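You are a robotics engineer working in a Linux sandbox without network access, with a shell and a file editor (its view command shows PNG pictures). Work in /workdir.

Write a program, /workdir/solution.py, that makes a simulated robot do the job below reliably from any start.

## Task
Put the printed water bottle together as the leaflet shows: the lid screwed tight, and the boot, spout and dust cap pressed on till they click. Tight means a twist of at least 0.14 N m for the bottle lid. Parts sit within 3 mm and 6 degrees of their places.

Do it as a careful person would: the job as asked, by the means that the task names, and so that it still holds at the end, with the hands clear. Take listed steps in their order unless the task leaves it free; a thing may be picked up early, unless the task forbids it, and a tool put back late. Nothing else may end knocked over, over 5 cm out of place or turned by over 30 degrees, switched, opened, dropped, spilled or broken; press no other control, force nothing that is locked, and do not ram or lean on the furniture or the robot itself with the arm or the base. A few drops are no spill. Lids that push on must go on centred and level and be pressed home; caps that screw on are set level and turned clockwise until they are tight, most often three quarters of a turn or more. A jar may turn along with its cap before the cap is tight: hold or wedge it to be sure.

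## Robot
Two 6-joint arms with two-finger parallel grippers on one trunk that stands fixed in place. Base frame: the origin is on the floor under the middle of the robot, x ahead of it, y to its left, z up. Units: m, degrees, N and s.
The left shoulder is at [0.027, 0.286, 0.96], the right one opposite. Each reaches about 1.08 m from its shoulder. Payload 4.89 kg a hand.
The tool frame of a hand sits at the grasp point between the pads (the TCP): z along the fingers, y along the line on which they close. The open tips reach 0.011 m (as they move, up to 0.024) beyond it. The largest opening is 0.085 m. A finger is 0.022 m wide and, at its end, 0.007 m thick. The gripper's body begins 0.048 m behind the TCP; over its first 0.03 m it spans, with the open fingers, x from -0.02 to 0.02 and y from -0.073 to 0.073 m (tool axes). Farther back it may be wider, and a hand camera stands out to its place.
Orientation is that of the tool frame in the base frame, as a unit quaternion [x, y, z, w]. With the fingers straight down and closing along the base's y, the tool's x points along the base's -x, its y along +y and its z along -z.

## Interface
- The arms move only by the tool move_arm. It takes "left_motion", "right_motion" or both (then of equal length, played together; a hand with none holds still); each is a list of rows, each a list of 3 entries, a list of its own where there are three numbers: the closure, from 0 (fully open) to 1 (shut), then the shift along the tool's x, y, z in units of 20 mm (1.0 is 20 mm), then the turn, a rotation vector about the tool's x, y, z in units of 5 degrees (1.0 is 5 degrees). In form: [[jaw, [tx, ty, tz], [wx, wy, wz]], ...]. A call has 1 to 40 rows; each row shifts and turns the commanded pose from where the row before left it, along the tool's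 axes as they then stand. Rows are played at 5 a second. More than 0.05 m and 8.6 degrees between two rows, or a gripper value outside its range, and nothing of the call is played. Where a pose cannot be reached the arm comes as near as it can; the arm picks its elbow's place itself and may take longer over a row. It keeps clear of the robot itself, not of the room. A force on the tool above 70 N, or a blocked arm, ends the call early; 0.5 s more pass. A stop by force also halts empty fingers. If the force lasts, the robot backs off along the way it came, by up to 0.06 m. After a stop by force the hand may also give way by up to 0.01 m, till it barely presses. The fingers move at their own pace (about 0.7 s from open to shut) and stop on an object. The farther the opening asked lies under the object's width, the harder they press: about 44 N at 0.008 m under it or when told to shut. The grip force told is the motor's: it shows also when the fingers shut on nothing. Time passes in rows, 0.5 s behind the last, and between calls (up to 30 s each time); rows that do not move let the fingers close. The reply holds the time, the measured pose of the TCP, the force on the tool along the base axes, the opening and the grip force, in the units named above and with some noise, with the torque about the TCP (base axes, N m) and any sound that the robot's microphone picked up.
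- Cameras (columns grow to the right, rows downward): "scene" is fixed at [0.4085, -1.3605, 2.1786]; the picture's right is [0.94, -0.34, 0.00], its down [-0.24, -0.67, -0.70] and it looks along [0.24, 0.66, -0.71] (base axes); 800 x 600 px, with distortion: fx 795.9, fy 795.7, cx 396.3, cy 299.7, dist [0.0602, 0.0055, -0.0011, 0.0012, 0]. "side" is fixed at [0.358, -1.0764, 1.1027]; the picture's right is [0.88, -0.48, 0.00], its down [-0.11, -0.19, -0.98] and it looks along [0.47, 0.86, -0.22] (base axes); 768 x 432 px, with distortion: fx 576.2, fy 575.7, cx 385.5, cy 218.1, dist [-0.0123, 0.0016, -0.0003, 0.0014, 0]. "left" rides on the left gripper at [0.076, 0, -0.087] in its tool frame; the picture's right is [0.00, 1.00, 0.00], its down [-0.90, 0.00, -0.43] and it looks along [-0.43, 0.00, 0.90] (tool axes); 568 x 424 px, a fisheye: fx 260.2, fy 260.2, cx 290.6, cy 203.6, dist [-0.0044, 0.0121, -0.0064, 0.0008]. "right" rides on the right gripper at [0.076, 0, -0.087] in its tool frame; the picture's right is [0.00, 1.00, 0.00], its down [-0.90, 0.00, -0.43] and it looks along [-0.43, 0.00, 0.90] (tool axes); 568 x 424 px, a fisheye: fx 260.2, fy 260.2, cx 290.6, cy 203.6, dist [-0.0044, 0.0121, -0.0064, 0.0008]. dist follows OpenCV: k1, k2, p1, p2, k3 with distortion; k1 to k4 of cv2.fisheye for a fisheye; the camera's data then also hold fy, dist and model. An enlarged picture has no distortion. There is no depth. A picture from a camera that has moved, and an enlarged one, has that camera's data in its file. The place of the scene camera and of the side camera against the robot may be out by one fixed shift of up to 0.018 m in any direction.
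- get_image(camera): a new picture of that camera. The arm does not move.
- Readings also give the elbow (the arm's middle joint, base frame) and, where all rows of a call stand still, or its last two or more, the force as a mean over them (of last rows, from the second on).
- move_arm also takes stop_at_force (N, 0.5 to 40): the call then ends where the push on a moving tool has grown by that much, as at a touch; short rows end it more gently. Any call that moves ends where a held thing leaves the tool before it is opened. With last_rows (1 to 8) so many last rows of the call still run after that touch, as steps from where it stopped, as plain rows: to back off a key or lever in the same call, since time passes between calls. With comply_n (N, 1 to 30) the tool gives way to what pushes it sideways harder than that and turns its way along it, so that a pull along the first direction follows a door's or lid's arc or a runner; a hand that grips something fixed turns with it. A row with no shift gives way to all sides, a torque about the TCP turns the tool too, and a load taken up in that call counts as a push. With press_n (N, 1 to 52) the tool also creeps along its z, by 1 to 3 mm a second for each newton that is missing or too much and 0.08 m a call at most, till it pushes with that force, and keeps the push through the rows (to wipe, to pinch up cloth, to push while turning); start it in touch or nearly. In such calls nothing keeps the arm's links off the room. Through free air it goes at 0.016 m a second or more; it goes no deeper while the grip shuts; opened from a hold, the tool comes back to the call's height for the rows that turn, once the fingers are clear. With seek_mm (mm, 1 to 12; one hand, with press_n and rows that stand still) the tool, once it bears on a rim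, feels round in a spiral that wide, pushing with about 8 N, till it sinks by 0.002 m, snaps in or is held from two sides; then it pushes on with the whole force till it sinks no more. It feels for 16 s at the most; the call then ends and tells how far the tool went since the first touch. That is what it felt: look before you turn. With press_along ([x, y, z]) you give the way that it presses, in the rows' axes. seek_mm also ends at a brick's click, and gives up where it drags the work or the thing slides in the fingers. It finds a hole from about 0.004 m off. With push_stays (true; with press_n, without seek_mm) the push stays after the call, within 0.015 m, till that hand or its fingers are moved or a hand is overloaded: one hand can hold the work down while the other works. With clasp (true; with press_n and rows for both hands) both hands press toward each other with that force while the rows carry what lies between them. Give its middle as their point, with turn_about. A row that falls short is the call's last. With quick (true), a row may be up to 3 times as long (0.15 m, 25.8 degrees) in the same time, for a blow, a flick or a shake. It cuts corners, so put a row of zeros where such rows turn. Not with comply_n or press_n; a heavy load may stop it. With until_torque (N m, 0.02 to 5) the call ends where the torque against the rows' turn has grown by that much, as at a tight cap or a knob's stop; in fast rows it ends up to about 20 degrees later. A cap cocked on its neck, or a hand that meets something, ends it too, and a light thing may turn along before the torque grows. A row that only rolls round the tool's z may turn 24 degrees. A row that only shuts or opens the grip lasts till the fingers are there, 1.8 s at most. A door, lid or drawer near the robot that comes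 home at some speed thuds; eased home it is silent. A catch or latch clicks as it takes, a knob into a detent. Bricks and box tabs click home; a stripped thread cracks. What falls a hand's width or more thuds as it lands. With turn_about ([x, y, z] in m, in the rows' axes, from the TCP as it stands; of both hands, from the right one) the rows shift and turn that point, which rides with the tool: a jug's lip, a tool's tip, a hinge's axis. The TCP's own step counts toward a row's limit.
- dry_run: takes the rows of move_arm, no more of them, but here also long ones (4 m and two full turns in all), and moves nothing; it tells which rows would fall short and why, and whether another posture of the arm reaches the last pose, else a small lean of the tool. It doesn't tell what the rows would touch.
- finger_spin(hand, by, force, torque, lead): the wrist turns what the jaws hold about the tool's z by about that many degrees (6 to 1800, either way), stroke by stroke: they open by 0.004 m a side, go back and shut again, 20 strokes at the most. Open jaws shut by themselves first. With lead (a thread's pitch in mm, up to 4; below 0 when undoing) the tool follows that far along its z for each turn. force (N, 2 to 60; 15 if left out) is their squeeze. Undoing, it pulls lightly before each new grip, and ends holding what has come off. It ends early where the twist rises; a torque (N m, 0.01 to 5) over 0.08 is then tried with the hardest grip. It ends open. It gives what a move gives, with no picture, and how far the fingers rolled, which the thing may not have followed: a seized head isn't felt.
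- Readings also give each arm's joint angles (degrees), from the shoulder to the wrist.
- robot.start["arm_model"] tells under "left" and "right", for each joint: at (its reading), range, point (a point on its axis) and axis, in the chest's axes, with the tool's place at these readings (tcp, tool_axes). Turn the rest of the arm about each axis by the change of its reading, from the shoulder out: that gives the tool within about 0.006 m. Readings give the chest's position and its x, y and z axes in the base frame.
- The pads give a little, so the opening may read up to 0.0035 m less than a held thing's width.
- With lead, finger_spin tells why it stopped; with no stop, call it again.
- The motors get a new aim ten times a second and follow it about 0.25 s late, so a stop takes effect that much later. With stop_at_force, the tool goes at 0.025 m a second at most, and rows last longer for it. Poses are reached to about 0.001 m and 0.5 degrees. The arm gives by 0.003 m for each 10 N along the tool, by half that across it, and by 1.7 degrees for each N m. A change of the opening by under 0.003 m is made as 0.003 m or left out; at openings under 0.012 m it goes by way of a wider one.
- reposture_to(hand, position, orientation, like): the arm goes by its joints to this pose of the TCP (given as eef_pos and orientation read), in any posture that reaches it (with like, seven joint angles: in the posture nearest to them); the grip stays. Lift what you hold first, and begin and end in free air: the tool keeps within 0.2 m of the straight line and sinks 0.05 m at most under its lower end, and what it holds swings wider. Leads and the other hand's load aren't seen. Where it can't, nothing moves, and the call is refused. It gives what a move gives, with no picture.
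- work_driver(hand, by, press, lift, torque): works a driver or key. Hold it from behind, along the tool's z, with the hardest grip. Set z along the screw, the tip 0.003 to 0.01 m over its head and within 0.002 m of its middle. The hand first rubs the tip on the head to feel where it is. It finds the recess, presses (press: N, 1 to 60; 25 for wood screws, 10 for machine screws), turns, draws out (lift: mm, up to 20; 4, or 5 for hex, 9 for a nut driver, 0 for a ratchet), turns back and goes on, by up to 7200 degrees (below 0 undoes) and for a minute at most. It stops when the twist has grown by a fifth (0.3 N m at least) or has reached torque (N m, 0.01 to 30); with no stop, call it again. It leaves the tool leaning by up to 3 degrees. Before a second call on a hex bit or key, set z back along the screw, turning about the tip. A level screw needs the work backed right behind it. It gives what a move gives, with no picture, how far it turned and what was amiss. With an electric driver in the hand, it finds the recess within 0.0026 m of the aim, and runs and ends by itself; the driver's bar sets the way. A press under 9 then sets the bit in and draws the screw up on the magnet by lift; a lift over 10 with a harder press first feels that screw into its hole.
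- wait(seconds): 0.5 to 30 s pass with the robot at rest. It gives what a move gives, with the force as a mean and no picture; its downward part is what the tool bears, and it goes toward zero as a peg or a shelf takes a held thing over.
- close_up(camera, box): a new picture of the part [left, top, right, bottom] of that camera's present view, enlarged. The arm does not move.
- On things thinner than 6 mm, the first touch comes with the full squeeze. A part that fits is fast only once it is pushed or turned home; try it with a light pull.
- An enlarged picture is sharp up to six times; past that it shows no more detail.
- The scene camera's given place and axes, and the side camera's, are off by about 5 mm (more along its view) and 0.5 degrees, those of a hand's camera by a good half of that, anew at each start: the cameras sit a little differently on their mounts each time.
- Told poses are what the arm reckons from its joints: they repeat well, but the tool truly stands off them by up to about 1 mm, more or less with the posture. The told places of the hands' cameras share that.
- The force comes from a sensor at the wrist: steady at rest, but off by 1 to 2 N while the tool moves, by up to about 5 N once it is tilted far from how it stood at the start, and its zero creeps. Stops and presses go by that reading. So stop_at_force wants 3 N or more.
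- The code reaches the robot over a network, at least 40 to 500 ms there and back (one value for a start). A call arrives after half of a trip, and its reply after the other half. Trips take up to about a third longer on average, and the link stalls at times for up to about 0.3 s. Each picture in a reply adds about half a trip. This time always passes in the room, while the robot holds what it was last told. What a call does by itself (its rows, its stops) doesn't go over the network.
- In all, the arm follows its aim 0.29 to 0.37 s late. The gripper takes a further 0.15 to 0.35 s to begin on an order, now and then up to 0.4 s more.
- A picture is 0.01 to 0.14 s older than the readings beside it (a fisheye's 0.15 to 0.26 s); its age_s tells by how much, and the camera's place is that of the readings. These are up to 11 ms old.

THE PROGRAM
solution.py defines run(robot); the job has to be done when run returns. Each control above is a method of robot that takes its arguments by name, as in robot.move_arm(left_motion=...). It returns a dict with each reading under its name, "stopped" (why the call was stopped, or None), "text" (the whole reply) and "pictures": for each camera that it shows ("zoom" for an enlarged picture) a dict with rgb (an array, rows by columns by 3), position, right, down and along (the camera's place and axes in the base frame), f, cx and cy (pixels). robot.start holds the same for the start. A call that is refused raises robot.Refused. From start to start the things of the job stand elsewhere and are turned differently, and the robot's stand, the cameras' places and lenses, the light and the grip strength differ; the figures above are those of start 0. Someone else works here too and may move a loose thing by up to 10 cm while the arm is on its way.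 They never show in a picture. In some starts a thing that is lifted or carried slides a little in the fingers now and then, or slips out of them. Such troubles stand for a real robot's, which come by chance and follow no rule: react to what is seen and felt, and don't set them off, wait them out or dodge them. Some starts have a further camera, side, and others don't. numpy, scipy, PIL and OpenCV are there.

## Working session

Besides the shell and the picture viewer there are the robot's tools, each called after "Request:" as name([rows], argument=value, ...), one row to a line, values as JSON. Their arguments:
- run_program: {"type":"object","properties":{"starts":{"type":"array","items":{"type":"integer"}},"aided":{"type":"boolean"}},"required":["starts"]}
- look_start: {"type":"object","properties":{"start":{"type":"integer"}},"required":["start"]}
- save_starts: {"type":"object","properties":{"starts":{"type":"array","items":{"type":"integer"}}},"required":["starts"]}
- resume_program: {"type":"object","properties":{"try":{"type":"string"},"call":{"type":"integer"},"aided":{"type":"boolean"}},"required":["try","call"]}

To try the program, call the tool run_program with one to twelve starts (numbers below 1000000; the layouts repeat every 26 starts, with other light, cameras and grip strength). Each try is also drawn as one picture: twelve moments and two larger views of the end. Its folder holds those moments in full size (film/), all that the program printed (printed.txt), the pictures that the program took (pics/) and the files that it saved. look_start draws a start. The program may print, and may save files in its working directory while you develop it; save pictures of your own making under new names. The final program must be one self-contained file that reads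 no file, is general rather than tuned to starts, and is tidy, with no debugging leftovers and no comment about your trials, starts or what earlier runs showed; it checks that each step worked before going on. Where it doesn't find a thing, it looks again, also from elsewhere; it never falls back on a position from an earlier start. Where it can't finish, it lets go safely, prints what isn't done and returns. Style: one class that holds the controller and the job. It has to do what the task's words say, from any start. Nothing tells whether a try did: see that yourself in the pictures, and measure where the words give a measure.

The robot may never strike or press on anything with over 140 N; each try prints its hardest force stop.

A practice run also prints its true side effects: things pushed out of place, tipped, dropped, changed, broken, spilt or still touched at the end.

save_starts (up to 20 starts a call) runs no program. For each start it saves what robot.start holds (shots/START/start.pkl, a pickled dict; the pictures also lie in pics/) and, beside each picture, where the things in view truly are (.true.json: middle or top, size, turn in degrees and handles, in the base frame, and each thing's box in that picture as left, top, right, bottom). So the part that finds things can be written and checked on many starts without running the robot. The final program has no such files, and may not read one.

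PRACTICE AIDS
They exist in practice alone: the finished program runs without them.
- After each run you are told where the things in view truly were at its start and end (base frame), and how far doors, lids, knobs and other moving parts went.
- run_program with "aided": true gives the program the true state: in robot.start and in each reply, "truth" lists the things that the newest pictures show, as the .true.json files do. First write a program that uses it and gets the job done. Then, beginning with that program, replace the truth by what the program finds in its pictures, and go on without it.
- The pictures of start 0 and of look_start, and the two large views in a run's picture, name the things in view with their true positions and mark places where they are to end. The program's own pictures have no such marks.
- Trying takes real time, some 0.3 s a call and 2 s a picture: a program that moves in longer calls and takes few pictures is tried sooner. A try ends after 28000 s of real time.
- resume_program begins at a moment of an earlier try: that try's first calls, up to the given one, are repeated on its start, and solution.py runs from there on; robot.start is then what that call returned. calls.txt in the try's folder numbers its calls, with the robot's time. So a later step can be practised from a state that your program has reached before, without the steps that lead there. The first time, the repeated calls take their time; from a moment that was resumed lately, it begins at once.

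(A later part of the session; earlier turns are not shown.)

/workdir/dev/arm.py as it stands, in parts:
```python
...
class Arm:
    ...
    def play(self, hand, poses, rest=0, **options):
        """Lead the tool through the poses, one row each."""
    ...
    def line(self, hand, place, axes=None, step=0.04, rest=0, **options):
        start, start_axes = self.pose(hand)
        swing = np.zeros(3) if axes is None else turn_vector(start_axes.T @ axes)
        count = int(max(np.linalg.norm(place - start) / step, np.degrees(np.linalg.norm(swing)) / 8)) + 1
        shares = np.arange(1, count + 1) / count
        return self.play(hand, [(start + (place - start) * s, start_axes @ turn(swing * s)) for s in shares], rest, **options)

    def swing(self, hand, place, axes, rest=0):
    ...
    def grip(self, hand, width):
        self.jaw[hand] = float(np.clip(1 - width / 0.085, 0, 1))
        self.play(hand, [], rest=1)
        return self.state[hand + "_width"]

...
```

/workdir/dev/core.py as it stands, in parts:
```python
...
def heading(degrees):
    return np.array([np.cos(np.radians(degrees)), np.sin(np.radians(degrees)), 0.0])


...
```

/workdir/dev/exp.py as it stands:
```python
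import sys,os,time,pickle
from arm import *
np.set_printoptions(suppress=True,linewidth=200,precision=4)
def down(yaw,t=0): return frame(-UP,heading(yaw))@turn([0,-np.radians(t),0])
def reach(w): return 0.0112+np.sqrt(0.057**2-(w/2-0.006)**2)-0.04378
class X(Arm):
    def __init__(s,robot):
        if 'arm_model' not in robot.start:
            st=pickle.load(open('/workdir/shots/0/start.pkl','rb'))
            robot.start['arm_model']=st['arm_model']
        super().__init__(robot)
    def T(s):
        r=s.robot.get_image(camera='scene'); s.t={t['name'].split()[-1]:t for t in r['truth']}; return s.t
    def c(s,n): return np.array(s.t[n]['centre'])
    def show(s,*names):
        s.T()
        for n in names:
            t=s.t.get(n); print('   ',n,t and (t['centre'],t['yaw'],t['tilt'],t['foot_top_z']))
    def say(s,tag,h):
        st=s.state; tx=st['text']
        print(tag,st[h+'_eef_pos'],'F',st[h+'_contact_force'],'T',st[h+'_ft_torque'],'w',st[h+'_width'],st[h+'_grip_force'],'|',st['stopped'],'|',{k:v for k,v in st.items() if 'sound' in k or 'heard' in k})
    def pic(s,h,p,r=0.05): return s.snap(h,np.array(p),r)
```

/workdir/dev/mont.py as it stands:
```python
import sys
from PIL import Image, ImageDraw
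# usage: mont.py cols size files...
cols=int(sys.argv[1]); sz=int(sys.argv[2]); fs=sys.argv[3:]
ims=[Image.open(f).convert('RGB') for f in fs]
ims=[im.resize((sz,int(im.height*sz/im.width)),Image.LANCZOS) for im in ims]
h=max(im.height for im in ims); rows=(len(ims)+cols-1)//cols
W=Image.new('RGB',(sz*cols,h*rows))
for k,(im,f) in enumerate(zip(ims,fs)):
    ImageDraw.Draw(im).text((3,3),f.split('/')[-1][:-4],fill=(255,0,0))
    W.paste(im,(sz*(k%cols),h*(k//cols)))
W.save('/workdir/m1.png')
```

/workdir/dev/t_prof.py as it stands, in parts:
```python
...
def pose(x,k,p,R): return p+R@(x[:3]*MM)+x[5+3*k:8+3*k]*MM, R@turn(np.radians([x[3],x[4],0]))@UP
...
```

View /workdir/runs/021_start0/film.png

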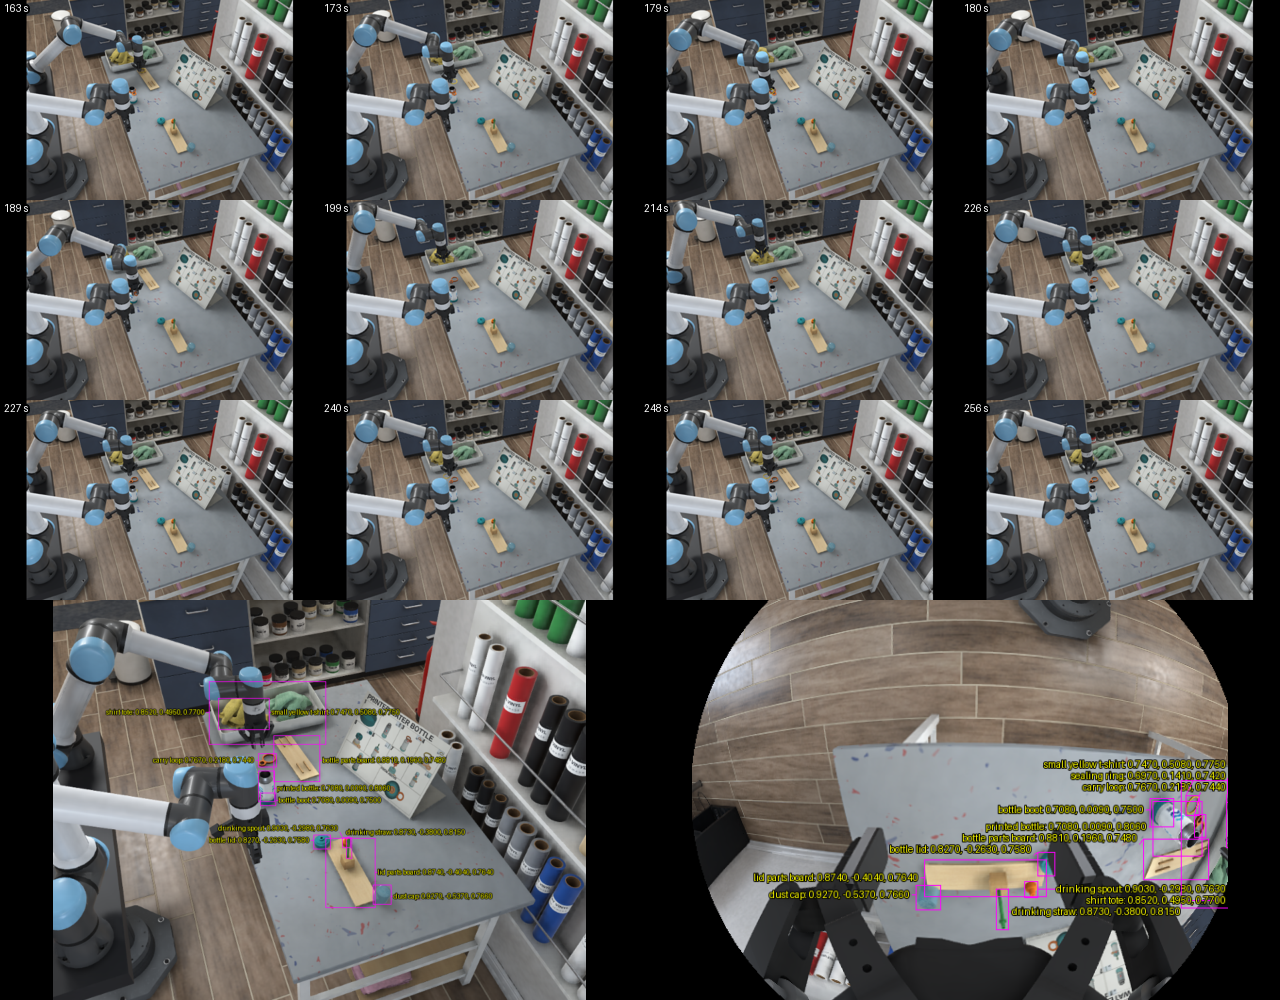

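```bash
cd /workdir
cat > solution.py <<'EOF'
import sys
sys.path.insert(0,'/workdir/dev')
from exp import *
def run(robot):
    a=X(robot); h='left'; a.T(); R=down(180)
    if 'ring' not in a.t: return
    r=a.c('ring'); R=down(a.t['ring']['yaw']+270); g=r+R[:,1]*.0237
    a.grip(h,.022); a.swing(h,np.r_[g[:2],.93],R); z=0.7570+reach(.006)
    a.line(h,np.r_[g[:2],z+.02],stop_at_force=5); a.line(h,np.r_[g[:2],z],stop_at_force=5); a.grip(h,0); a.say('wall',h)
    a.line(h,np.r_[g[:2],.92]); out=[]
    for i in range(8):
        a.line(h,np.r_[.70,(-.1,.2)[i%2],.92]); out.append(a.state[h+'_width'])
        if out[-1]<.0045: break
    print(out)
EOF
```

```text
(no output)
```

Request:
run_program(starts=[1,2,3,6,26], aided=true)

```text
start 1: the program ran to its end; ended at 21 s after 10 calls; force stops 0; side effects: none; picture: runs/022_start1/film.png
truly, at the start (base frame, m): bottle boot middle [0.877, -0.174, 0.75], turned 30.0 degrees; carry loop middle [0.883, 0.053, 0.76], turned -91.0 degrees; sealing ring middle [0.888, 0.243, 0.758], turned -91.0 degrees; drinking straw middle [0.878, -0.426, 0.815], turned -90.0 degrees; printed bottle middle [0.845, 0.159, 0.776], turned -139.0 degrees; bottle lid middle [0.912, -0.329, 0.76], turned 34.0 degrees; drinking spout middle [0.93, -0.472, 0.76], turned -157.0 degrees; dust cap middle [0.85, -0.542, 0.769], turned -151.0 degrees; lid parts board middle [0.878, -0.45, 0.764], turned -90.0 degrees
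truly, at the end (base frame, m): 
wall [0.8884, 0.2667, 0.7819] F [-0.1, 0.5, 0.0] T [-0.07, -0.02, 0.0] w 0.006 42.2 | None | {}
[0.006, 0.006, 0.0]

start 2: the program ran to its end; ended at 36 s after 15 calls; force stops 0; side effects: wb seal is still touched; picture: runs/022_start2/film.png
truly, at the start (base frame, m): bottle boot middle [0.881, 0.012, 0.75], turned -23.0 degrees; carry loop middle [0.854, 0.223, 0.76], turned -82.0 degrees; sealing ring middle [0.828, 0.411, 0.758], turned -82.0 degrees; drinking straw middle [0.878, -0.276, 0.815], turned -90.0 degrees; printed bottle middle [0.84, 0.324, 0.81], turned -82.0 degrees; bottle lid middle [0.906, -0.161, 0.759], turned -36.0 degrees; drinking spout middle [0.856, -0.42, 0.763], turned 13.0 degrees; dust cap middle [0.919, -0.428, 0.767], turned 19.0 degrees; bottle parts board middle [0.842, 0.31, 0.748], turned -82.0 degrees; small yellow t-shirt middle [0.747, 0.608, 0.775], its own corners (two of the hem, then the upper outer ends) [[0.669, 0.601, 0.745], [0.741, 0.611, 0.745], [0.798, 0.507, 0.745], [0.693, 0.683, 0.745]], the middle of its top edge [0.832, 0.583, 0.749], 21% lying open; shirt tote middle [0.852, 0.595, 0.77], turned -90.0 degrees
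truly, at the end (base frame, m): bottle boot middle [0.881, 0.012, 0.75], turned -23.0 degrees; carry loop middle [0.854, 0.223, 0.76], turned -82.0 degrees; sealing ring middle [0.704, 0.176, 0.897], turned -82.0 degrees; drinking straw middle [0.878, -0.276, 0.815], turned -90.0 degrees; printed bottle middle [0.84, 0.324, 0.81], turned -82.0 degrees; bottle lid middle [0.906, -0.161, 0.759], turned -36.0 degrees; drinking spout middle [0.856, -0.42, 0.763], turned 13.0 degrees; dust cap middle [0.919, -0.428, 0.767], turned 19.0 degrees; bottle parts board middle [0.842, 0.31, 0.748], turned -82.0 degrees; small yellow t-shirt middle [0.747, 0.608, 0.775], its own corners (two of the hem, then the upper outer ends) [[0.669, 0.601, 0.745], [0.741, 0.611, 0.745], [0.798, 0.507, 0.745], [0.693, 0.683, 0.745]], the middle of its top edge [0.832, 0.583, 0.749], 21% lying open
wall [0.8244, 0.435, 0.7808] F [0.4, 0.4, 0.4] T [-0.03, 0.05, 0.02] w 0.006 49.0 | None | {}
[0.006, 0.006, 0.006, 0.006, 0.006, 0.006, 0.006, 0.006]

start 3: the program ran to its end; ended at 35 s after 15 calls; force stops 0; side effects: wb seal is still touched; picture: runs/022_start3/film.png
truly, at the start (base frame, m): bottle boot middle [0.866, -0.005, 0.75], turned 32.0 degrees; carry loop middle [0.887, 0.219, 0.76], turned -91.0 degrees; sealing ring middle [0.892, 0.409, 0.758], turned -91.0 degrees; drinking straw middle [0.863, -0.273, 0.815], turned -87.0 degrees; printed bottle middle [0.856, 0.333, 0.776], turned 19.0 degrees; bottle lid middle [0.897, -0.194, 0.761], turned 142.0 degrees; drinking spout middle [0.88, -0.32, 0.763], turned -47.0 degrees; dust cap middle [0.904, -0.395, 0.769], turned 48.0 degrees; small yellow t-shirt middle [0.747, 0.608, 0.775], its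 own corners (two of the hem, then the upper outer ends) [[0.669, 0.601, 0.745], [0.741, 0.611, 0.745], [0.798, 0.507, 0.745], [0.693, 0.683, 0.745]], the middle of its top edge [0.832, 0.583, 0.749], 21% lying open; bottle parts board middle [0.889, 0.307, 0.748], turned -91.0 degrees
truly, at the end (base frame, m): bottle boot middle [0.866, -0.005, 0.75], turned 32.0 degrees; carry loop middle [0.887, 0.219, 0.76], turned -91.0 degrees; sealing ring middle [0.7, 0.176, 0.897], turned -89.0 degrees; drinking straw middle [0.863, -0.273, 0.815], turned -87.0 degrees; printed bottle middle [0.861, 0.335, 0.776], turned 24.0 degrees; bottle lid middle [0.897, -0.194, 0.761], turned 142.0 degrees; drinking spout middle [0.88, -0.32, 0.763], turned -47.0 degrees; dust cap middle [0.904, -0.395, 0.769], turned 48.0 degrees; bottle parts board middle [0.889, 0.307, 0.748], turned -91.0 degrees; small yellow t-shirt middle [0.747, 0.608, 0.775], its own corners (two of the hem, then the upper outer ends) [[0.669, 0.601, 0.745], [0.741, 0.611, 0.745], [0.798, 0.507, 0.745], [0.693, 0.683, 0.745]], the middle of its top edge [0.832, 0.583, 0.749], 21% lying open
wall [0.8929, 0.4328, 0.7815] F [0.4, -0.4, 0.3] T [0.06, 0.08, 0.03] w 0.0061 44.8 | None | {}
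[0.0061, 0.0061, 0.0061, 0.0061, 0.0061, 0.0061, 0.0061, 0.0061]

start 6: the program ran to its end; ended at 40 s after 15 calls; force stops 0; side effects: wb seal is still touched; picture: runs/022_start6/film.png
truly, at the start (base frame, m): bottle boot middle [0.894, -0.177, 0.75], turned 1.0 degrees; carry loop middle [0.866, 0.008, 0.76], turned -87.0 degrees; sealing ring middle [0.858, 0.197, 0.758], turned -87.0 degrees; drinking straw middle [0.875, -0.481, 0.815], turned -91.0 degrees; printed bottle middle [0.899, 0.1, 0.777], turned 3.0 degrees; bottle lid middle [0.88, -0.361, 0.76], turned -133.0 degrees; drinking spout middle [0.927, -0.553, 0.759], turned 100.0 degrees; dust cap middle [0.843, -0.632, 0.768], turned -54.0 degrees; bottle parts board middle [0.862, 0.096, 0.748], turned -87.0 degrees; small yellow t-shirt middle [0.746, 0.408, 0.775], its own corners (two of the hem, then the upper outer ends) [[0.669, 0.401, 0.745], [0.741, 0.411, 0.745], [0.797, 0.307, 0.745], [0.692, 0.483, 0.745]], the middle of its top edge [0.831, 0.384, 0.749], 21% lying open; shirt tote middle [0.852, 0.395, 0.77], turned -90.0 degrees; lid parts board middle [0.874, -0.505, 0.764], turned -91.0 degrees
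truly, at the end (base frame, m): bottle boot middle [0.894, -0.177, 0.75], turned 1.0 degrees; carry loop middle [0.866, 0.008, 0.76], turned -87.0 degrees; sealing ring middle [0.701, 0.176, 0.898], turned -89.0 degrees; drinking straw middle [0.875, -0.481, 0.815], turned -91.0 degrees; printed bottle middle [0.899, 0.1, 0.777], turned 3.0 degrees; bottle lid middle [0.88, -0.361, 0.76], turned -133.0 degrees; drinking spout middle [0.927, -0.553, 0.759], turned 100.0 degrees; dust cap middle [0.843, -0.632, 0.768], turned -54.0 degrees; small yellow t-shirt middle [0.746, 0.408, 0.775], its own corners (two of the hem, then the upper outer ends) [[0.669, 0.401, 0.745], [0.741, 0.411, 0.745], [0.797, 0.307, 0.745], [0.692, 0.483, 0.745]], the middle of its top edge [0.831, 0.384, 0.749], 21% lying open; bottle parts board middle [0.862, 0.096, 0.748], turned -87.0 degrees; shirt tote middle [0.852, 0.395, 0.77], turned -90.0 degrees; small green t-shirt middle [0.956, 0.403, 0.776], its own corners (two of the hem, then the upper outer ends) [[0.938, 0.394, 0.765], [0.959, 0.388, 0.745], [0.975, 0.463, 0.745], [0.98, 0.298, 0.752]], the middle of its top edge [1.018, 0.399, 0.745], 20% lying open; lid parts board middle [0.874, -0.505, 0.764], turned -91.0 degrees
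wall [0.8555, 0.2207, 0.7814] F [0.2, 0.8, 0.7] T [-0.09, 0.03, 0.01] w 0.0061 46.0 | None | {}
[0.0061, 0.0061, 0.0061, 0.0061, 0.0061, 0.0061, 0.0061, 0.0061]

start 26: the program ran to its end; ended at 34 s after 15 calls; force stops 0; side effects: wb seal is still touched; picture: runs/022_start26/film.png
truly, at the start (base frame, m): bottle boot middle [0.86, -0.106, 0.75], turned -6.0 degrees; carry loop middle [0.891, 0.109, 0.76], turned -83.0 degrees; sealing ring middle [0.869, 0.297, 0.758], turned -83.0 degrees; drinking straw middle [0.873, -0.38, 0.815], turned -88.0 degrees; printed bottle middle [0.879, 0.21, 0.81], turned -83.0 degrees; bottle lid middle [0.827, -0.263, 0.758], turned -111.0 degrees; drinking spout middle [0.903, -0.298, 0.763], turned 81.0 degrees; dust cap middle [0.927, -0.537, 0.766], turned -15.0 degrees; bottle parts board middle [0.881, 0.196, 0.748], turned -83.0 degrees; small yellow t-shirt middle [0.747, 0.508, 0.775], its own corners (two of the hem, then the upper outer ends) [[0.669, 0.501, 0.745], [0.741, 0.511, 0.745], [0.798, 0.407, 0.745], [0.693, 0.583, 0.745]], the middle of its top edge [0.832, 0.483, 0.749], 21% lying open; lid parts board middle [0.874, -0.404, 0.764], turned -88.0 degrees; shirt tote middle [0.852, 0.495, 0.77], turned -90.0 degrees; small green t-shirt middle [0.956, 0.502, 0.776], its own corners (two of the hem, then the upper outer ends) [[0.938, 0.494, 0.765], [0.959, 0.488, 0.745], [0.975, 0.562, 0.745], [0.98, 0.398, 0.752]], the middle of its top edge [1.018, 0.498, 0.745], 20% lying open
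truly, at the end (base frame, m): bottle boot middle [0.86, -0.106, 0.75], turned -6.0 degrees; carry loop middle [0.891, 0.109, 0.76], turned -83.0 degrees; sealing ring middle [0.703, 0.177, 0.898], turned -83.0 degrees; drinking straw middle [0.873, -0.38, 0.815], turned -88.0 degrees; printed bottle middle [0.879, 0.21, 0.81], turned -83.0 degrees; bottle lid middle [0.827, -0.263, 0.758], turned -111.0 degrees; drinking spout middle [0.903, -0.298, 0.763], turned 81.0 degrees; dust cap middle [0.927, -0.537, 0.766], turned -15.0 degrees; bottle parts board middle [0.881, 0.196, 0.748], turned -83.0 degrees; small yellow t-shirt middle [0.747, 0.508, 0.775], its own corners (two of the hem, then the upper outer ends) [[0.669, 0.501, 0.745], [0.741, 0.511, 0.745], [0.798, 0.407, 0.745], [0.693, 0.583, 0.745]], the middle of its top edge [0.832, 0.483, 0.749], 21% lying open; shirt tote middle [0.852, 0.495, 0.77], turned -90.0 degrees; lid parts board middle [0.874, -0.404, 0.764], turned -88.0 degrees; small green t-shirt middle [0.956, 0.502, 0.776], its own corners (two of the hem, then the upper outer ends) [[0.938, 0.494, 0.765], [0.959, 0.488, 0.745], [0.975, 0.562, 0.745], [0.98, 0.398, 0.752]], the middle of its top edge [1.018, 0.498, 0.745], 20% lying open
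wall [0.8665, 0.3207, 0.7818] F [0.1, -0.1, 0.3] T [-0.01, 0.01, -0.01] w 0.0061 48.0 | None | {}
[0.0061, 0.0061, 0.0061, 0.0061, 0.0061, 0.0061, 0.0061, 0.0061]
```

```bash
cd /workdir; cat > solution.py <<'EOF'
import sys
sys.path.insert(0,'/workdir/dev')
from exp import *
W=np.array([0.70,0,0.74])
def run(robot):
    a=X(robot); a.T()
    a.swing('left',np.array([0.55,0.45,1.05]),down(180))
    b=a.c('boot'); h='right'
    a.swing(h,b+UP*0.1,down(180)); z=0.745+reach(.06)
    a.line(h,np.r_[b[:2],z]); a.grip(h,0.056)
    a.line(h,np.r_[b[:2],z+.04]); a.line(h,np.r_[W[:2],z+.04]); a.line(h,np.r_[W[:2],z+.0005]); a.grip(h,0.085); a.line(h,W+UP*.15)
    a.swing(h,np.array([0.55,-0.45,1.05]),down(180))
    a.T(); h='left'; b=a.c('bottle'); sh=b[2]-.062+.0997
    a.swing(h,np.r_[b[:2],0.93],down(180)); z=sh+.002+reach(.045)
    a.line(h,np.r_[b[:2],z]); a.grip(h,0.03)
    a.line(h,np.r_[b[:2],z+.04]); a.swing(h,np.r_[W[:2],z+.04],down(180),rest=1); a.T()
    p=a.pose(h)[0]+(a.c('boot')-a.c('bottle'))*[1,1,0]; a.line(h,p-UP*0.02,rest=1)
    a.line(h,p-UP*0.06,step=.004,stop_at_force=5); a.say('touch',h)
    a.play(h,[],rest=8,press_n=30); a.say('press',h)
    a.line(h,a.pose(h)[0]+UP*0.01); a.grip(h,0.075); a.line(h,a.pose(h)[0]+UP*0.06); a.T()
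    B=a.c('bottle'); l=a.c('loop')-heading(a.t['loop']['yaw'])*.0135; yaw=a.t['loop']['yaw']
    R=down(yaw+360)
    a.swing(h,l+UP*0.14,R); z=0.7565+reach(.056)
    a.line(h,np.r_[l[:2],z],stop_at_force=5); a.grip(h,0.052)
    a.line(h,np.r_[l[:2],z+.13]); a.swing(h,np.r_[B[:2],z+.13],R,rest=1); a.T()
    l=a.c('loop')-heading(a.t['loop']['yaw'])*.0135
    p=a.pose(h)[0]+(a.c('bottle')-l)*[1,1,0]; a.line(h,p-UP*0.012,rest=1)
    a.line(h,p-UP*0.06,step=.003,stop_at_force=4); a.say('touch',h)
    a.grip(h,0.075); a.line(h,a.pose(h)[0]+UP*0.06); a.show('loop','bottle')
    r=a.c('ring'); R=down(a.t['ring']['yaw']+270); g=r+R[:,1]*.0237
    a.grip(h,.022); a.swing(h,np.r_[g[:2],.93],R); z=0.7570+reach(.006)
    a.line(h,np.r_[g[:2],z+.02],stop_at_force=5); a.line(h,np.r_[g[:2],z],stop_at_force=5); a.grip(h,0); a.say('wall',h)
    a.line(h,np.r_[g[:2],.91]); a.T(); d=a.pose(h)[0]-a.c('ring'); B=a.c('bottle')
    a.swing(h,np.r_[B[:2],.885]+d,R,rest=1); a.show('ring','bottle')
    p=a.pose(h)[0]+(a.c('bottle')-a.c('ring'))*[1,1,0]; a.line(h,p-UP*0.008,rest=1); a.pic(h,B+UP*.065,.04)
    a.line(h,p-UP*0.03,step=.002,stop_at_force=3); a.say('touch',h); a.show('ring'); a.pic(h,B+UP*.065,.04)
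    a.grip(h,.016); a.show('ring'); a.pic(h,B+UP*.065,.04)
    a.line(h,a.pose(h)[0]+UP*.06); a.show('ring'); a.pic(h,B+UP*.065,.04); a.grip(h,.085)
    a.swing(h,np.array([0.55,0.45,1.05]),down(180))
    h='right'; a.show('lid'); l=a.c('lid'); a.swing(h,l+UP*.1,down(180))
    a.line(h,np.r_[l[:2],.749+reach(.055)],stop_at_force=5); a.grip(h,.052); a.say('lid',h)
    a.line(h,a.pose(h)[0]+UP*.03); a.line(h,np.r_[.75,-.2,.80]); a.line(h,np.r_[.75,-.2,.75],step=.005,stop_at_force=5); a.grip(h,.075); a.line(h,np.r_[.75,-.2,.80]); a.show('lid')
    l=a.c('lid'); R=down(0); a.swing(h,np.r_[l[:2],.80],R); a.line(h,np.r_[l[:2],.744+reach(.055)]); a.grip(h,.045); a.say('lid',h)
    a.line(h,np.r_[l[:2],.744+reach(.055)+.145]); a.swing(h,np.r_[B[:2],.744+reach(.055)+.145],R,rest=1); a.show('lid','bottle')
    p=a.pose(h)[0]+(a.c('bottle')-a.c('lid'))*[1,1,0]; a.line(h,p-UP*0.008,rest=1)
    a.line(h,p-UP*0.04,step=.002,stop_at_force=4); a.say('touch',h); a.show('lid','ring','loop','bottle'); print([l for l in a.state['text'].split('\n') if 'allow' in l])
EOF
```

```text
(no output)
```

Request:
run_program(starts=[26], aided=true)

```text
start 26: the program crashed; ended at 109 s after 68 calls; force stops 0; side effects: none; picture: runs/023_start26/film.png
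truly, at the start (base frame, m): bottle boot middle [0.86, -0.106, 0.75], turned -6.0 degrees; carry loop middle [0.891, 0.109, 0.76], turned -83.0 degrees; sealing ring middle [0.869, 0.297, 0.758], turned -83.0 degrees; drinking straw middle [0.873, -0.38, 0.815], turned -88.0 degrees; printed bottle middle [0.879, 0.21, 0.81], turned -83.0 degrees; bottle lid middle [0.827, -0.263, 0.758], turned -111.0 degrees; drinking spout middle [0.903, -0.298, 0.763], turned 81.0 degrees; dust cap middle [0.927, -0.537, 0.766], turned -15.0 degrees; bottle parts board middle [0.881, 0.196, 0.748], turned -83.0 degrees; small yellow t-shirt middle [0.747, 0.508, 0.775], its own corners (two of the hem, then the upper outer ends) [[0.669, 0.501, 0.745], [0.741, 0.511, 0.745], [0.798, 0.407, 0.745], [0.693, 0.583, 0.745]], the middle of its top edge [0.832, 0.483, 0.749], 21% lying open; lid parts board middle [0.874, -0.404, 0.764], turned -88.0 degrees; shirt tote middle [0.852, 0.495, 0.77], turned -90.0 degrees; small green t-shirt middle [0.956, 0.502, 0.776], its own corners (two of the hem, then the upper outer ends) [[0.938, 0.494, 0.765], [0.959, 0.488, 0.745], [0.975, 0.562, 0.745], [0.98, 0.398, 0.752]], the middle of its top edge [1.018, 0.498, 0.745], 20% lying open
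truly, at the end (base frame, m): bottle boot middle [0.867, -0.102, 0.75], turned -5.0 degrees; carry loop middle [0.677, -0.119, 0.744], turned -10.0 degrees; sealing ring middle [0.741, -0.008, 0.767], turned 160.0 degrees; drinking straw middle [0.873, -0.38, 0.815], turned -88.0 degrees; printed bottle middle [0.749, -0.05, 0.767], turned -110.0 degrees; bottle lid middle [0.753, -0.201, 0.753], turned -107.0 degrees; drinking spout middle [0.903, -0.298, 0.763], turned 81.0 degrees; dust cap middle [0.927, -0.537, 0.766], turned -15.0 degrees; lid parts board middle [0.874, -0.404, 0.764], turned -88.0 degrees; small yellow t-shirt middle [0.747, 0.508, 0.775], its own corners (two of the hem, then the upper outer ends) [[0.669, 0.501, 0.745], [0.741, 0.511, 0.745], [0.798, 0.407, 0.745], [0.693, 0.583, 0.745]], the middle of its top edge [0.832, 0.483, 0.749], 21% lying open; bottle parts board middle [0.881, 0.196, 0.748], turned -83.0 degrees; shirt tote middle [0.852, 0.495, 0.77], turned -90.0 degrees
touch [0.8225, -0.0761, 0.8942] F [-0.6, 0.6, -0.7] T [-0.12, -0.11, -0.02] w 0.0445 49.5 | None | {}
press [0.822, -0.0755, 0.8819] F [-4.3, 3.3, 29.2] T [0.05, 0.24, -0.01] w 0.0445 49.7 | None | {}
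touch [0.7493, -0.0478, 0.8474] F [-0.2, 0.1, 0.4] T [-0.05, -0.03, -0.01] w 0.0547 19.2 | None | {}
    loop ([0.677, -0.119, 0.744], -10.0, 180, [0.74, 0.748])
    bottle ([0.749, -0.05, 0.767], -110.0, 90, [0.73, 0.805])
wall [0.8666, 0.3208, 0.7809] F [-0.3, 0.2, 0.4] T [-0.05, -0.02, 0.0] w 0.0061 48.8 | None | {}
    ring ([0.751, -0.05, 0.883], -83.0, 0, [0.88, 0.886])
    bottle ([0.749, -0.05, 0.767], -110.0, 90, [0.73, 0.805])
touch [0.7467, -0.0266, 0.8759] F [0.1, 0.5, 0.8] T [-0.09, 0.01, -0.02] w 0.0061 48.0 | None | {}
    ring ([0.749, -0.05, 0.853], -83.0, 0, [0.851, 0.856])
    ring ([0.754, -0.015, 0.767], -66.0, 85, [0.738, 0.796])
    ring ([0.741, -0.008, 0.767], 160.0, 90, [0.731, 0.803])
    lid ([0.827, -0.263, 0.758], -111.0, 10, [0.738, 0.778])
lid [0.8262, -0.2633, 0.7692] F [-0.1, 0.4, 0.2] T [-0.05, -0.01, 0.0] w 0.0564 27.9 | None | {}
    lid ([0.753, -0.201, 0.753], -107.0, 0, [0.74, 0.767])
Traceback (most recent call last):
  File "solution.py", line 43, in run
    l=a.c('lid'); R=down(0); a.swing(h,np.r_[l[:2],.80],R); a.line(h,np.r_[l[:2],.744+reach(.055)]); a.grip(h,.045); a.say('lid',h)
                             ~~~~~~~^^^^^^^^^^^^^^^^^^^^^^
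  File "/workdir/dev/arm.py", line 95, in swing
    assert goal is not None, (hand, place, axes)
           ^^^^^^^^^^^^^^^^
AssertionError: ('right', array([ 0.753, -0.201,  0.8  ]), array([[ 1.,  0.,  0.],
       [ 0., -1.,  0.],
       [ 0.,  0., -1.]]))
```

```bash
cd /workdir; python3 dev/mont.py 4 390 $(ls runs/023_start26/pics/*zoom*.png | tail -4);  grep move_arm runs/023_start26/calls.txt | tail -1
```

```text
67 108.8 s move_arm
```

View /workdir/m1.png

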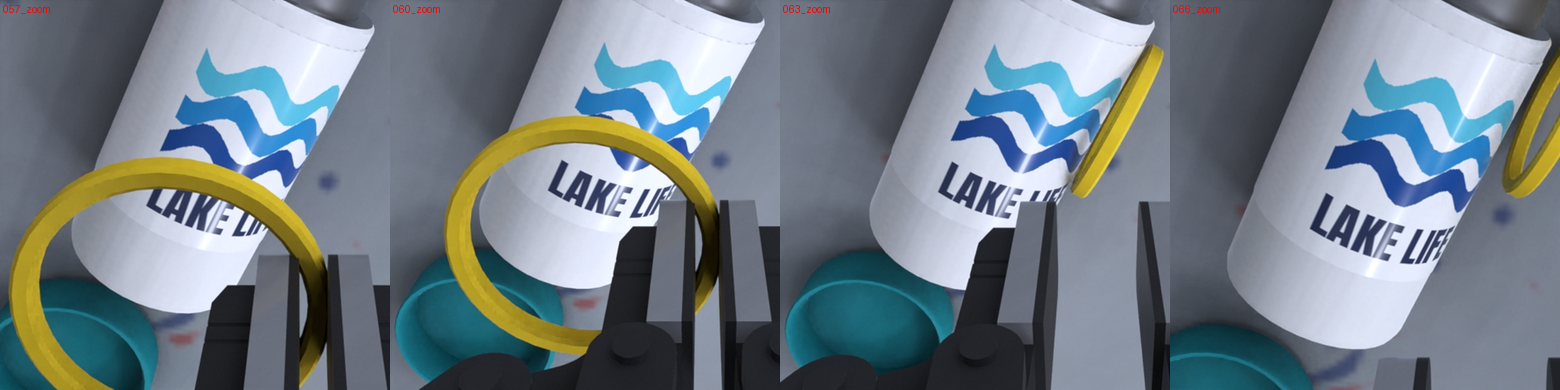

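```bash
cd /workdir; python3 - <<'EOF'
s=open('solution.py').read()
old=s[s.index("    a.swing(h,b+UP*0.1"):s.index("    a.swing(h,np.array([0.55,-0.45")]
new='''    R=down(180); d=R[:,1]*-.0287; a.grip(h,.025); a.swing(h,b+d+UP*0.1,R); z=0.747+reach(.006)
    a.line(h,np.r_[b[:2],z]+d); a.grip(h,0.0); a.say('boot',h); a.pic(h,b)
    a.line(h,np.r_[b[:2],z+.02]+d); a.show('boot'); a.line(h,np.r_[W[:2],z+.02]+d); a.line(h,np.r_[W[:2],z+.0005]+d); a.grip(h,0.025); a.line(h,W+UP*.15); a.show('boot'); a.grip(h,.085)
    assert a.c('boot')[0]<.72
'''
s=s.replace(old,new).replace("R=down(0)","R=down(70)")
open('solution.py','w').write(s)
EOF
```

```text
(no output)
```

Request:
run_program(starts=[26], aided=true)

```text
start 26: the program ran to its end; ended at 123 s after 82 calls; force stops 0; side effects: wb lid is still touched; picture: runs/024_start26/film.png
truly, at the start (base frame, m): bottle boot middle [0.86, -0.106, 0.75], turned -6.0 degrees; carry loop middle [0.891, 0.109, 0.76], turned -83.0 degrees; sealing ring middle [0.869, 0.297, 0.758], turned -83.0 degrees; drinking straw middle [0.873, -0.38, 0.815], turned -88.0 degrees; printed bottle middle [0.879, 0.21, 0.81], turned -83.0 degrees; bottle lid middle [0.827, -0.263, 0.758], turned -111.0 degrees; drinking spout middle [0.903, -0.298, 0.763], turned 81.0 degrees; dust cap middle [0.927, -0.537, 0.766], turned -15.0 degrees; bottle parts board middle [0.881, 0.196, 0.748], turned -83.0 degrees; small yellow t-shirt middle [0.747, 0.508, 0.775], its own corners (two of the hem, then the upper outer ends) [[0.669, 0.501, 0.745], [0.741, 0.511, 0.745], [0.798, 0.407, 0.745], [0.693, 0.583, 0.745]], the middle of its top edge [0.832, 0.483, 0.749], 21% lying open; lid parts board middle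 [0.874, -0.404, 0.764], turned -88.0 degrees; shirt tote middle [0.852, 0.495, 0.77], turned -90.0 degrees; small green t-shirt middle [0.956, 0.502, 0.776], its own corners (two of the hem, then the upper outer ends) [[0.938, 0.494, 0.765], [0.959, 0.488, 0.745], [0.975, 0.562, 0.745], [0.98, 0.398, 0.752]], the middle of its top edge [1.018, 0.498, 0.745], 20% lying open
truly, at the end (base frame, m): bottle boot middle [0.701, 0.001, 0.75], turned -8.0 degrees; carry loop middle [0.702, -0.013, 0.848], turned -83.0 degrees; sealing ring middle [0.701, 0.001, 0.855], turned -83.0 degrees; drinking straw middle [0.873, -0.38, 0.815], turned -88.0 degrees; printed bottle middle [0.701, 0.001, 0.806], turned -83.0 degrees; bottle lid middle [0.701, 0.001, 0.879], turned -106.0 degrees; drinking spout middle [0.903, -0.298, 0.763], turned 81.0 degrees; dust cap middle [0.927, -0.537, 0.766], turned -15.0 degrees; bottle parts board middle [0.881, 0.196, 0.748], turned -83.0 degrees; small yellow t-shirt middle [0.747, 0.508, 0.775], its own corners (two of the hem, then the upper outer ends) [[0.669, 0.501, 0.745], [0.741, 0.511, 0.745], [0.798, 0.407, 0.745], [0.693, 0.583, 0.745]], the middle of its top edge [0.832, 0.483, 0.749], 21% lying open; shirt tote middle [0.852, 0.495, 0.77], turned -90.0 degrees
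 | None | {}
    boot ([0.861, -0.105, 0.77], -8.0, 0, [0.76, 0.78])
    boot ([0.701, 0.001, 0.75], -8.0, 0, [0.74, 0.76])
touch [0.7009, 0.0, 0.8679] F [-0.1, -0.1, 1.4] T [-0.04, -0.07, -0.01] w 0.0445 49.7 | stopped in row 9 (left hand): the force on the tool changed by as much as was asked; the commanded pose now lies on the row's line, as far along as the tool got | {}
press [0.7016, 0.0001, 0.8664] F [-6.3, 4.0, 29.8] T [0.09, 0.2, 0.02] w 0.0445 49.4 | None | {'heard': 'snap'}
touch [0.701, 0.0018, 0.8646] F [-0.2, 0.4, 0.9] T [-0.07, -0.04, -0.01] w 0.0547 19.3 | stopped in row 12 (left hand): the force on the tool changed by as much as was asked; the commanded pose now lies on the row's line, as far along as the tool got | {}
    loop ([0.702, -0.013, 0.848], -83.0, 0, [0.844, 0.852])
    bottle ([0.701, 0.001, 0.806], -83.0, 0, [0.744, 0.868])
wall [0.8657, 0.3201, 0.7816] F [0.0, -0.1, 1.2] T [-0.02, -0.01, 0.0] w 0.0061 48.4 | None | {}
    ring ([0.7, 0.001, 0.886], -84.0, 1, [0.883, 0.889])
    bottle ([0.701, 0.001, 0.806], -83.0, 0, [0.744, 0.868])
touch [0.6981, 0.0244, 0.8927] F [0.1, -0.4, 1.3] T [0.03, -0.01, -0.01] w 0.0061 48.1 | stopped in row 7 (left hand): the force on the tool changed by as much as was asked; the commanded pose now lies on the row's line, as far along as the tool got | {}
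    ring ([0.701, 0.001, 0.87], -84.0, 1, [0.867, 0.873])
    ring ([0.701, 0.001, 0.855], -83.0, 0, [0.852, 0.857])
    ring ([0.701, 0.001, 0.855], -83.0, 0, [0.852, 0.857])
    lid ([0.827, -0.263, 0.758], -111.0, 10, [0.738, 0.778])
lid [0.8271, -0.2628, 0.7691] F [-0.3, -0.1, 0.6] T [0.0, -0.04, 0.01] w 0.0564 27.6 | None | {}
    lid ([0.749, -0.198, 0.753], -106.0, 0, [0.74, 0.767])
lid [0.7486, -0.1978, 0.7638] F [-0.3, 0.1, 0.3] T [0.0, -0.03, 0.0] w 0.0547 44.9 | None | {}
    lid ([0.7, 0.001, 0.9], -105.0, 0, [0.886, 0.914])
    bottle ([0.701, 0.001, 0.806], -83.0, 0, [0.744, 0.868])
touch [0.7014, 0.0008, 0.8894] F [0.1, 0.3, 0.7] T [0.0, -0.03, 0.0] w 0.0547 45.2 | stopped in row 9 (right hand): the force on the tool changed by as much as was asked; the commanded pose now lies on the row's line, as far along as the tool got | {}
    lid ([0.701, 0.001, 0.879], -106.0, 0, [0.865, 0.893])
    ring ([0.701, 0.001, 0.855], -83.0, 0, [0.852, 0.857])
    loop ([0.702, -0.013, 0.848], -83.0, 0, [0.844, 0.852])
    bottle ([0.701, 0.001, 0.806], -83.0, 0, [0.744, 0.868])
["right joints allow a turn about the tool's z of: [40.0, -300.0]"]
```

```bash
cd /workdir; python3 dev/mont.py 5 312 $(ls runs/024_start26/pics/*zoom*.png | tail -5);  grep move_arm runs/024_start26/calls.txt | tail -1
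```

```text
81 122.8 s move_arm
```

View /workdir/m1.png

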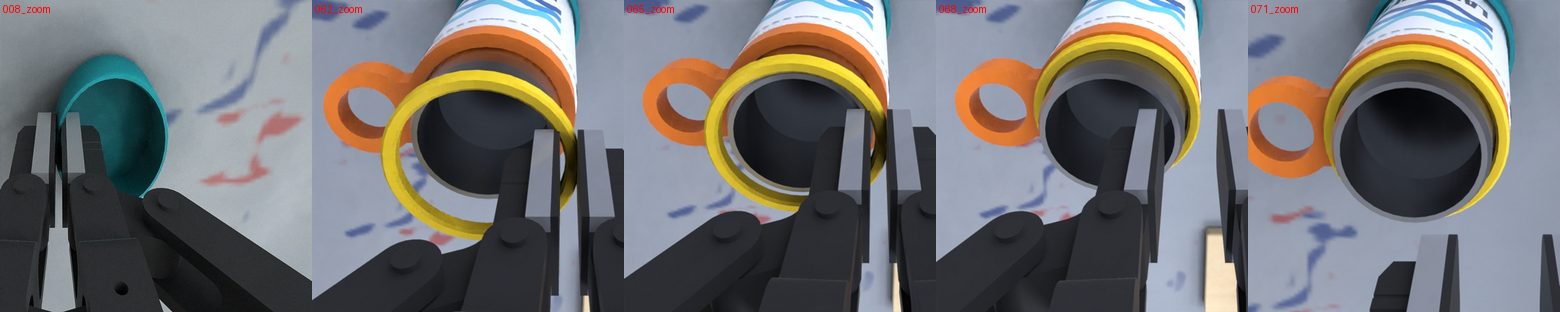

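```bash
cd /workdir; cat > solution.py <<'EOF'
import sys
sys.path.insert(0,'/workdir/dev')
from exp import *
def run(robot):
    a=X(robot); h='right'; a.jaw[h]=1-.045/.085
    a.grip(h,.065); p,R=a.pose(h); a.swing(h,p,down(8)); a.grip(h,.045); a.show('lid','bottle')
    for i in range(14):
        if i==7:
            a.line(h,a.pose(h)[0]+UP*.002); a.grip(h,.065); p,R=a.pose(h); a.swing(h,p,down(8)); a.grip(h,.045)
        a.state=robot.move_arm(right_motion=[[a.jaw[h],[0,0,0],[0,0,3]]]*3,press_n=6,until_torque=0.25)
        a.say('turn%d'%i,h); a.T(); print('     ',[(n,a.t[n]['yaw'],a.t[n]['tilt'],a.t[n]['centre']) for n in ('lid','bottle','boot','loop') if n in a.t])
        if a.state['stopped']: break
    print(a.state['text'][-400:])
EOF
```

```text
(no output)
```

Request:
resume_program(try="024_start26", call=81, aided=true)

```text
start 26: the program ran to its end; ended at 166 s after 36 calls; force stops 0; side effects: wb lid is still touched; picture: runs/025_start26/film.png
truly, at the start (base frame, m): bottle boot middle [0.86, -0.106, 0.75], turned -6.0 degrees; carry loop middle [0.891, 0.109, 0.76], turned -83.0 degrees; sealing ring middle [0.869, 0.297, 0.758], turned -83.0 degrees; drinking straw middle [0.873, -0.38, 0.815], turned -88.0 degrees; printed bottle middle [0.879, 0.21, 0.81], turned -83.0 degrees; bottle lid middle [0.827, -0.263, 0.758], turned -111.0 degrees; drinking spout middle [0.903, -0.298, 0.763], turned 81.0 degrees; dust cap middle [0.927, -0.537, 0.766], turned -15.0 degrees; bottle parts board middle [0.881, 0.196, 0.748], turned -83.0 degrees; small yellow t-shirt middle [0.747, 0.508, 0.775], its own corners (two of the hem, then the upper outer ends) [[0.669, 0.501, 0.745], [0.741, 0.511, 0.745], [0.798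, 0.407, 0.745], [0.693, 0.583, 0.745]], the middle of its top edge [0.832, 0.483, 0.749], 21% lying open; lid parts board middle [0.874, -0.404, 0.764], turned -88.0 degrees; shirt tote middle [0.852, 0.495, 0.77], turned -90.0 degrees; small green t-shirt middle [0.956, 0.502, 0.776], its own corners (two of the hem, then the upper outer ends) [[0.938, 0.494, 0.765], [0.959, 0.488, 0.745], [0.975, 0.562, 0.745], [0.98, 0.398, 0.752]], the middle of its top edge [1.018, 0.498, 0.745], 20% lying open
truly, at the end (base frame, m): bottle boot middle [0.702, 0.001, 0.75], turned -27.0 degrees; carry loop middle [0.699, -0.012, 0.848], turned -102.0 degrees; sealing ring middle [0.702, 0.001, 0.855], turned -102.0 degrees; drinking straw middle [0.873, -0.38, 0.815], turned -88.0 degrees; printed bottle middle [0.702, 0.001, 0.806], turned -102.0 degrees; bottle lid middle [0.702, 0.001, 0.872], turned -16.0 degrees; drinking spout middle [0.903, -0.298, 0.763], turned 81.0 degrees; dust cap middle [0.927, -0.537, 0.766], turned -15.0 degrees; bottle parts board middle [0.881, 0.196, 0.748], turned -83.0 degrees; small yellow t-shirt middle [0.747, 0.508, 0.775], its own corners (two of the hem, then the upper outer ends) [[0.669, 0.501, 0.745], [0.741, 0.511, 0.745], [0.798, 0.407, 0.745], [0.693, 0.583, 0.745]], the middle of its top edge [0.832, 0.483, 0.749], 21% lying open; shirt tote middle [0.852, 0.495, 0.77], turned -90.0 degrees
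d', -61.0, 0, [0.702, 0.0, 0.876]), ('bottle', -93.0, 0, [0.702, 0.0, 0.806]), ('boot', -19.0, 0, [0.702, 0.0, 0.75]), ('loop', -93.0, 0, [0.701, -0.013, 0.848])]
turn7 [0.7005, 0.0008, 0.8834] F [-1.1, -0.1, 5.2] T [-0.07, 0.05, 0.02] w 0.0558 44.4 | None | {}
      [('lid', -106.0, 0, [0.701, 0.001, 0.875]), ('bottle', -96.0, 0, [0.701, 0.001, 0.806]), ('boot', -21.0, 0, [0.701, 0.001, 0.75]), ('loop', -96.0, 0, [0.7, -0.013, 0.848])]
turn8 [0.7026, 0.001, 0.8831] F [1.9, 0.9, 4.3] T [0.0, -0.16, 0.03] w 0.0558 43.6 | None | {}
      [('lid', -150.0, 0, [0.703, 0.0, 0.875]), ('bottle', -100.0, 0, [0.703, 0.001, 0.806]), ('boot', -26.0, 0, [0.703, 0.001, 0.75]), ('loop', -100.0, 0, [0.7, -0.013, 0.848])]
turn9 [0.7022, 0.0002, 0.883] F [1.9, 0.2, 6.9] T [-0.12, -0.13, 0.03] w 0.0558 44.4 | None | {}
      [('lid', 165.0, 1, [0.702, 0.0, 0.874]), ('bottle', -101.0, 1, [0.703, 0.0, 0.806]), ('boot', -26.0, 0, [0.703, 0.001, 0.75]), ('loop', -101.0, 1, [0.699, -0.013, 0.848])]
turn10 [0.7022, -0.0, 0.8825] F [1.9, -0.6, 5.2] T [-0.2, -0.06, 0.04] w 0.0558 44.0 | None | {}
      [('lid', 120.0, 1, [0.702, 0.0, 0.874]), ('bottle', -101.0, 0, [0.702, 0.0, 0.806]), ('boot', -26.0, 0, [0.703, 0.0, 0.75]), ('loop', -101.0, 0, [0.699, -0.013, 0.848])]
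turn11 [0.7017, -0.0002, 0.8822] F [0.9, -0.8, 4.9] T [-0.08, 0.04, 0.03] w 0.0558 44.5 | None | {}
      [('lid', 75.0, 1, [0.701, 0.001, 0.874]), ('bottle', -102.0, 1, [0.702, 0.0, 0.807]), ('boot', -27.0, 1, [0.702, 0.0, 0.75]), ('loop', -102.0, 1, [0.698, -0.013, 0.849])]
turn12 [0.7015, -0.0, 0.8816] F [0.8, -1.9, 5.9] T [-0.15, 0.16, 0.03] w 0.0558 44.5 | None | {}
      [('lid', 30.0, 1, [0.702, 0.001, 0.873]), ('bottle', -101.0, 1, [0.702, 0.001, 0.806]), ('boot', -26.0, 1, [0.703, 0.001, 0.75]), ('loop', -101.0, 1, [0.699, -0.012, 0.849])]
turn13 [0.7016, -0.0003, 0.8808] F [-0.7, -1.1, 5.2] T [0.01, 0.1, 0.02] w 0.0558 43.8 | None | {}
      [('lid', -16.0, 0, [0.702, 0.001, 0.872]), ('bottle', -102.0, 0, [0.702, 0.001, 0.806]), ('boot', -27.0, 0, [0.702, 0.001, 0.75]), ('loop', -102.0, 0, [0.699, -0.012, 0.848])]
ight_contact_force: [-0.7, -1.1, 5.2]
right_ft_torque: [0.01, 0.1, 0.02]
right_width: 0.0558
right_grip_force: 43.8
right_joint angles: [23.1, 43.3, 0.0, 68.6, 111.8, 89.8, 150.2]
right_elbow: [0.3258, -0.2989, 1.2689]
right joints allow a turn about the tool's z of: [20.0, -320.0]
chest position: [-0.0001, 0.0001, 0.96]
chest axes: [[1.0, 0.0, 0.0001], [0.0, 1.0, 0.0001], [-0.0001, -0.0001, 1.0]]
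```

```bash
cd /workdir; head -c 2500 runs/025_start26/printed.txt | grep -v "^      " | cut -c1-150; grep move_arm runs/025_start26/calls.txt | tail -1; cat > solution.py <<'EOF'
import sys
sys.path.insert(0,'/workdir/dev')
from exp import *
def run(robot):
    a=X(robot); h='right'; a.jaw[h]=1-.045/.085
    a.line(h,a.pose(h)[0]+UP*.002); a.grip(h,.065); p,R=a.pose(h); a.swing(h,p,down(8)); a.grip(h,.045)
    for i in range(15):
        a.state=robot.move_arm(right_motion=[[a.jaw[h],[0,0,0],[0,0,1]]]*4,press_n=6 if i<10 else 25,until_torque=0.3)
        a.say('turn%d'%i,h); a.T(); print('     ',[(n,a.t[n]['yaw'],a.t[n]['centre'][2]) for n in ('lid','bottle','boot','loop') if n in a.t])
EOF
```

```text
    lid ([0.701, 0.001, 0.879], -106.0, 0, [0.865, 0.893])
    bottle ([0.701, 0.001, 0.806], -83.0, 0, [0.744, 0.868])
turn0 [0.7011, 0.0012, 0.8882] F [-1.8, 0.8, 5.7] T [0.04, 0.05, 0.0] w 0.0558 47.0 | None | {}
turn1 [0.7017, 0.0008, 0.8878] F [0.7, 1.2, 5.3] T [-0.03, 0.07, 0.02] w 0.0558 47.0 | None | {}
turn2 [0.7019, 0.0008, 0.8872] F [-0.3, -0.2, 5.3] T [-0.17, -0.11, 0.04] w 0.0558 47.4 | None | {}
turn3 [0.7016, 0.0009, 0.8867] F [0.9, -0.5, 5.0] T [-0.13, -0.06, 0.03] w 0.0558 47.4 | None | {}
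turn4 [0.702, 0.0006, 0.8861] F [0.5, -0.5, 6.1] T [-0.3, 0.07, 0.03] w 0.0558 47.6 | None | {}
turn5 [0.7016, 0.0002, 0.8857] F [0.0, -0.5, 5.6] T [-0.2, 0.2, 0.02] w 0.0558 47.5 | None | {}
turn6 [0.7019, 0.0003, 0.8853] F [0.1, -1.0, 5.6] T [-0.01, 0.12, 0.02] w 0.0558 47.2 | None | {}
turn7 [0.7005, 0.0008, 0.8834] F [-1.1, -0.1, 5.2] T [-0.07, 0.05, 0.02] w 0.0558 44.4 | None | {}
turn8 [0.7026, 0.001, 0.8831] F [1.9, 0.9, 4.3] T [0.0, -0.16, 0.03] w 0.0558 43.6 | None | {}
116 165.8 s move_arm
```

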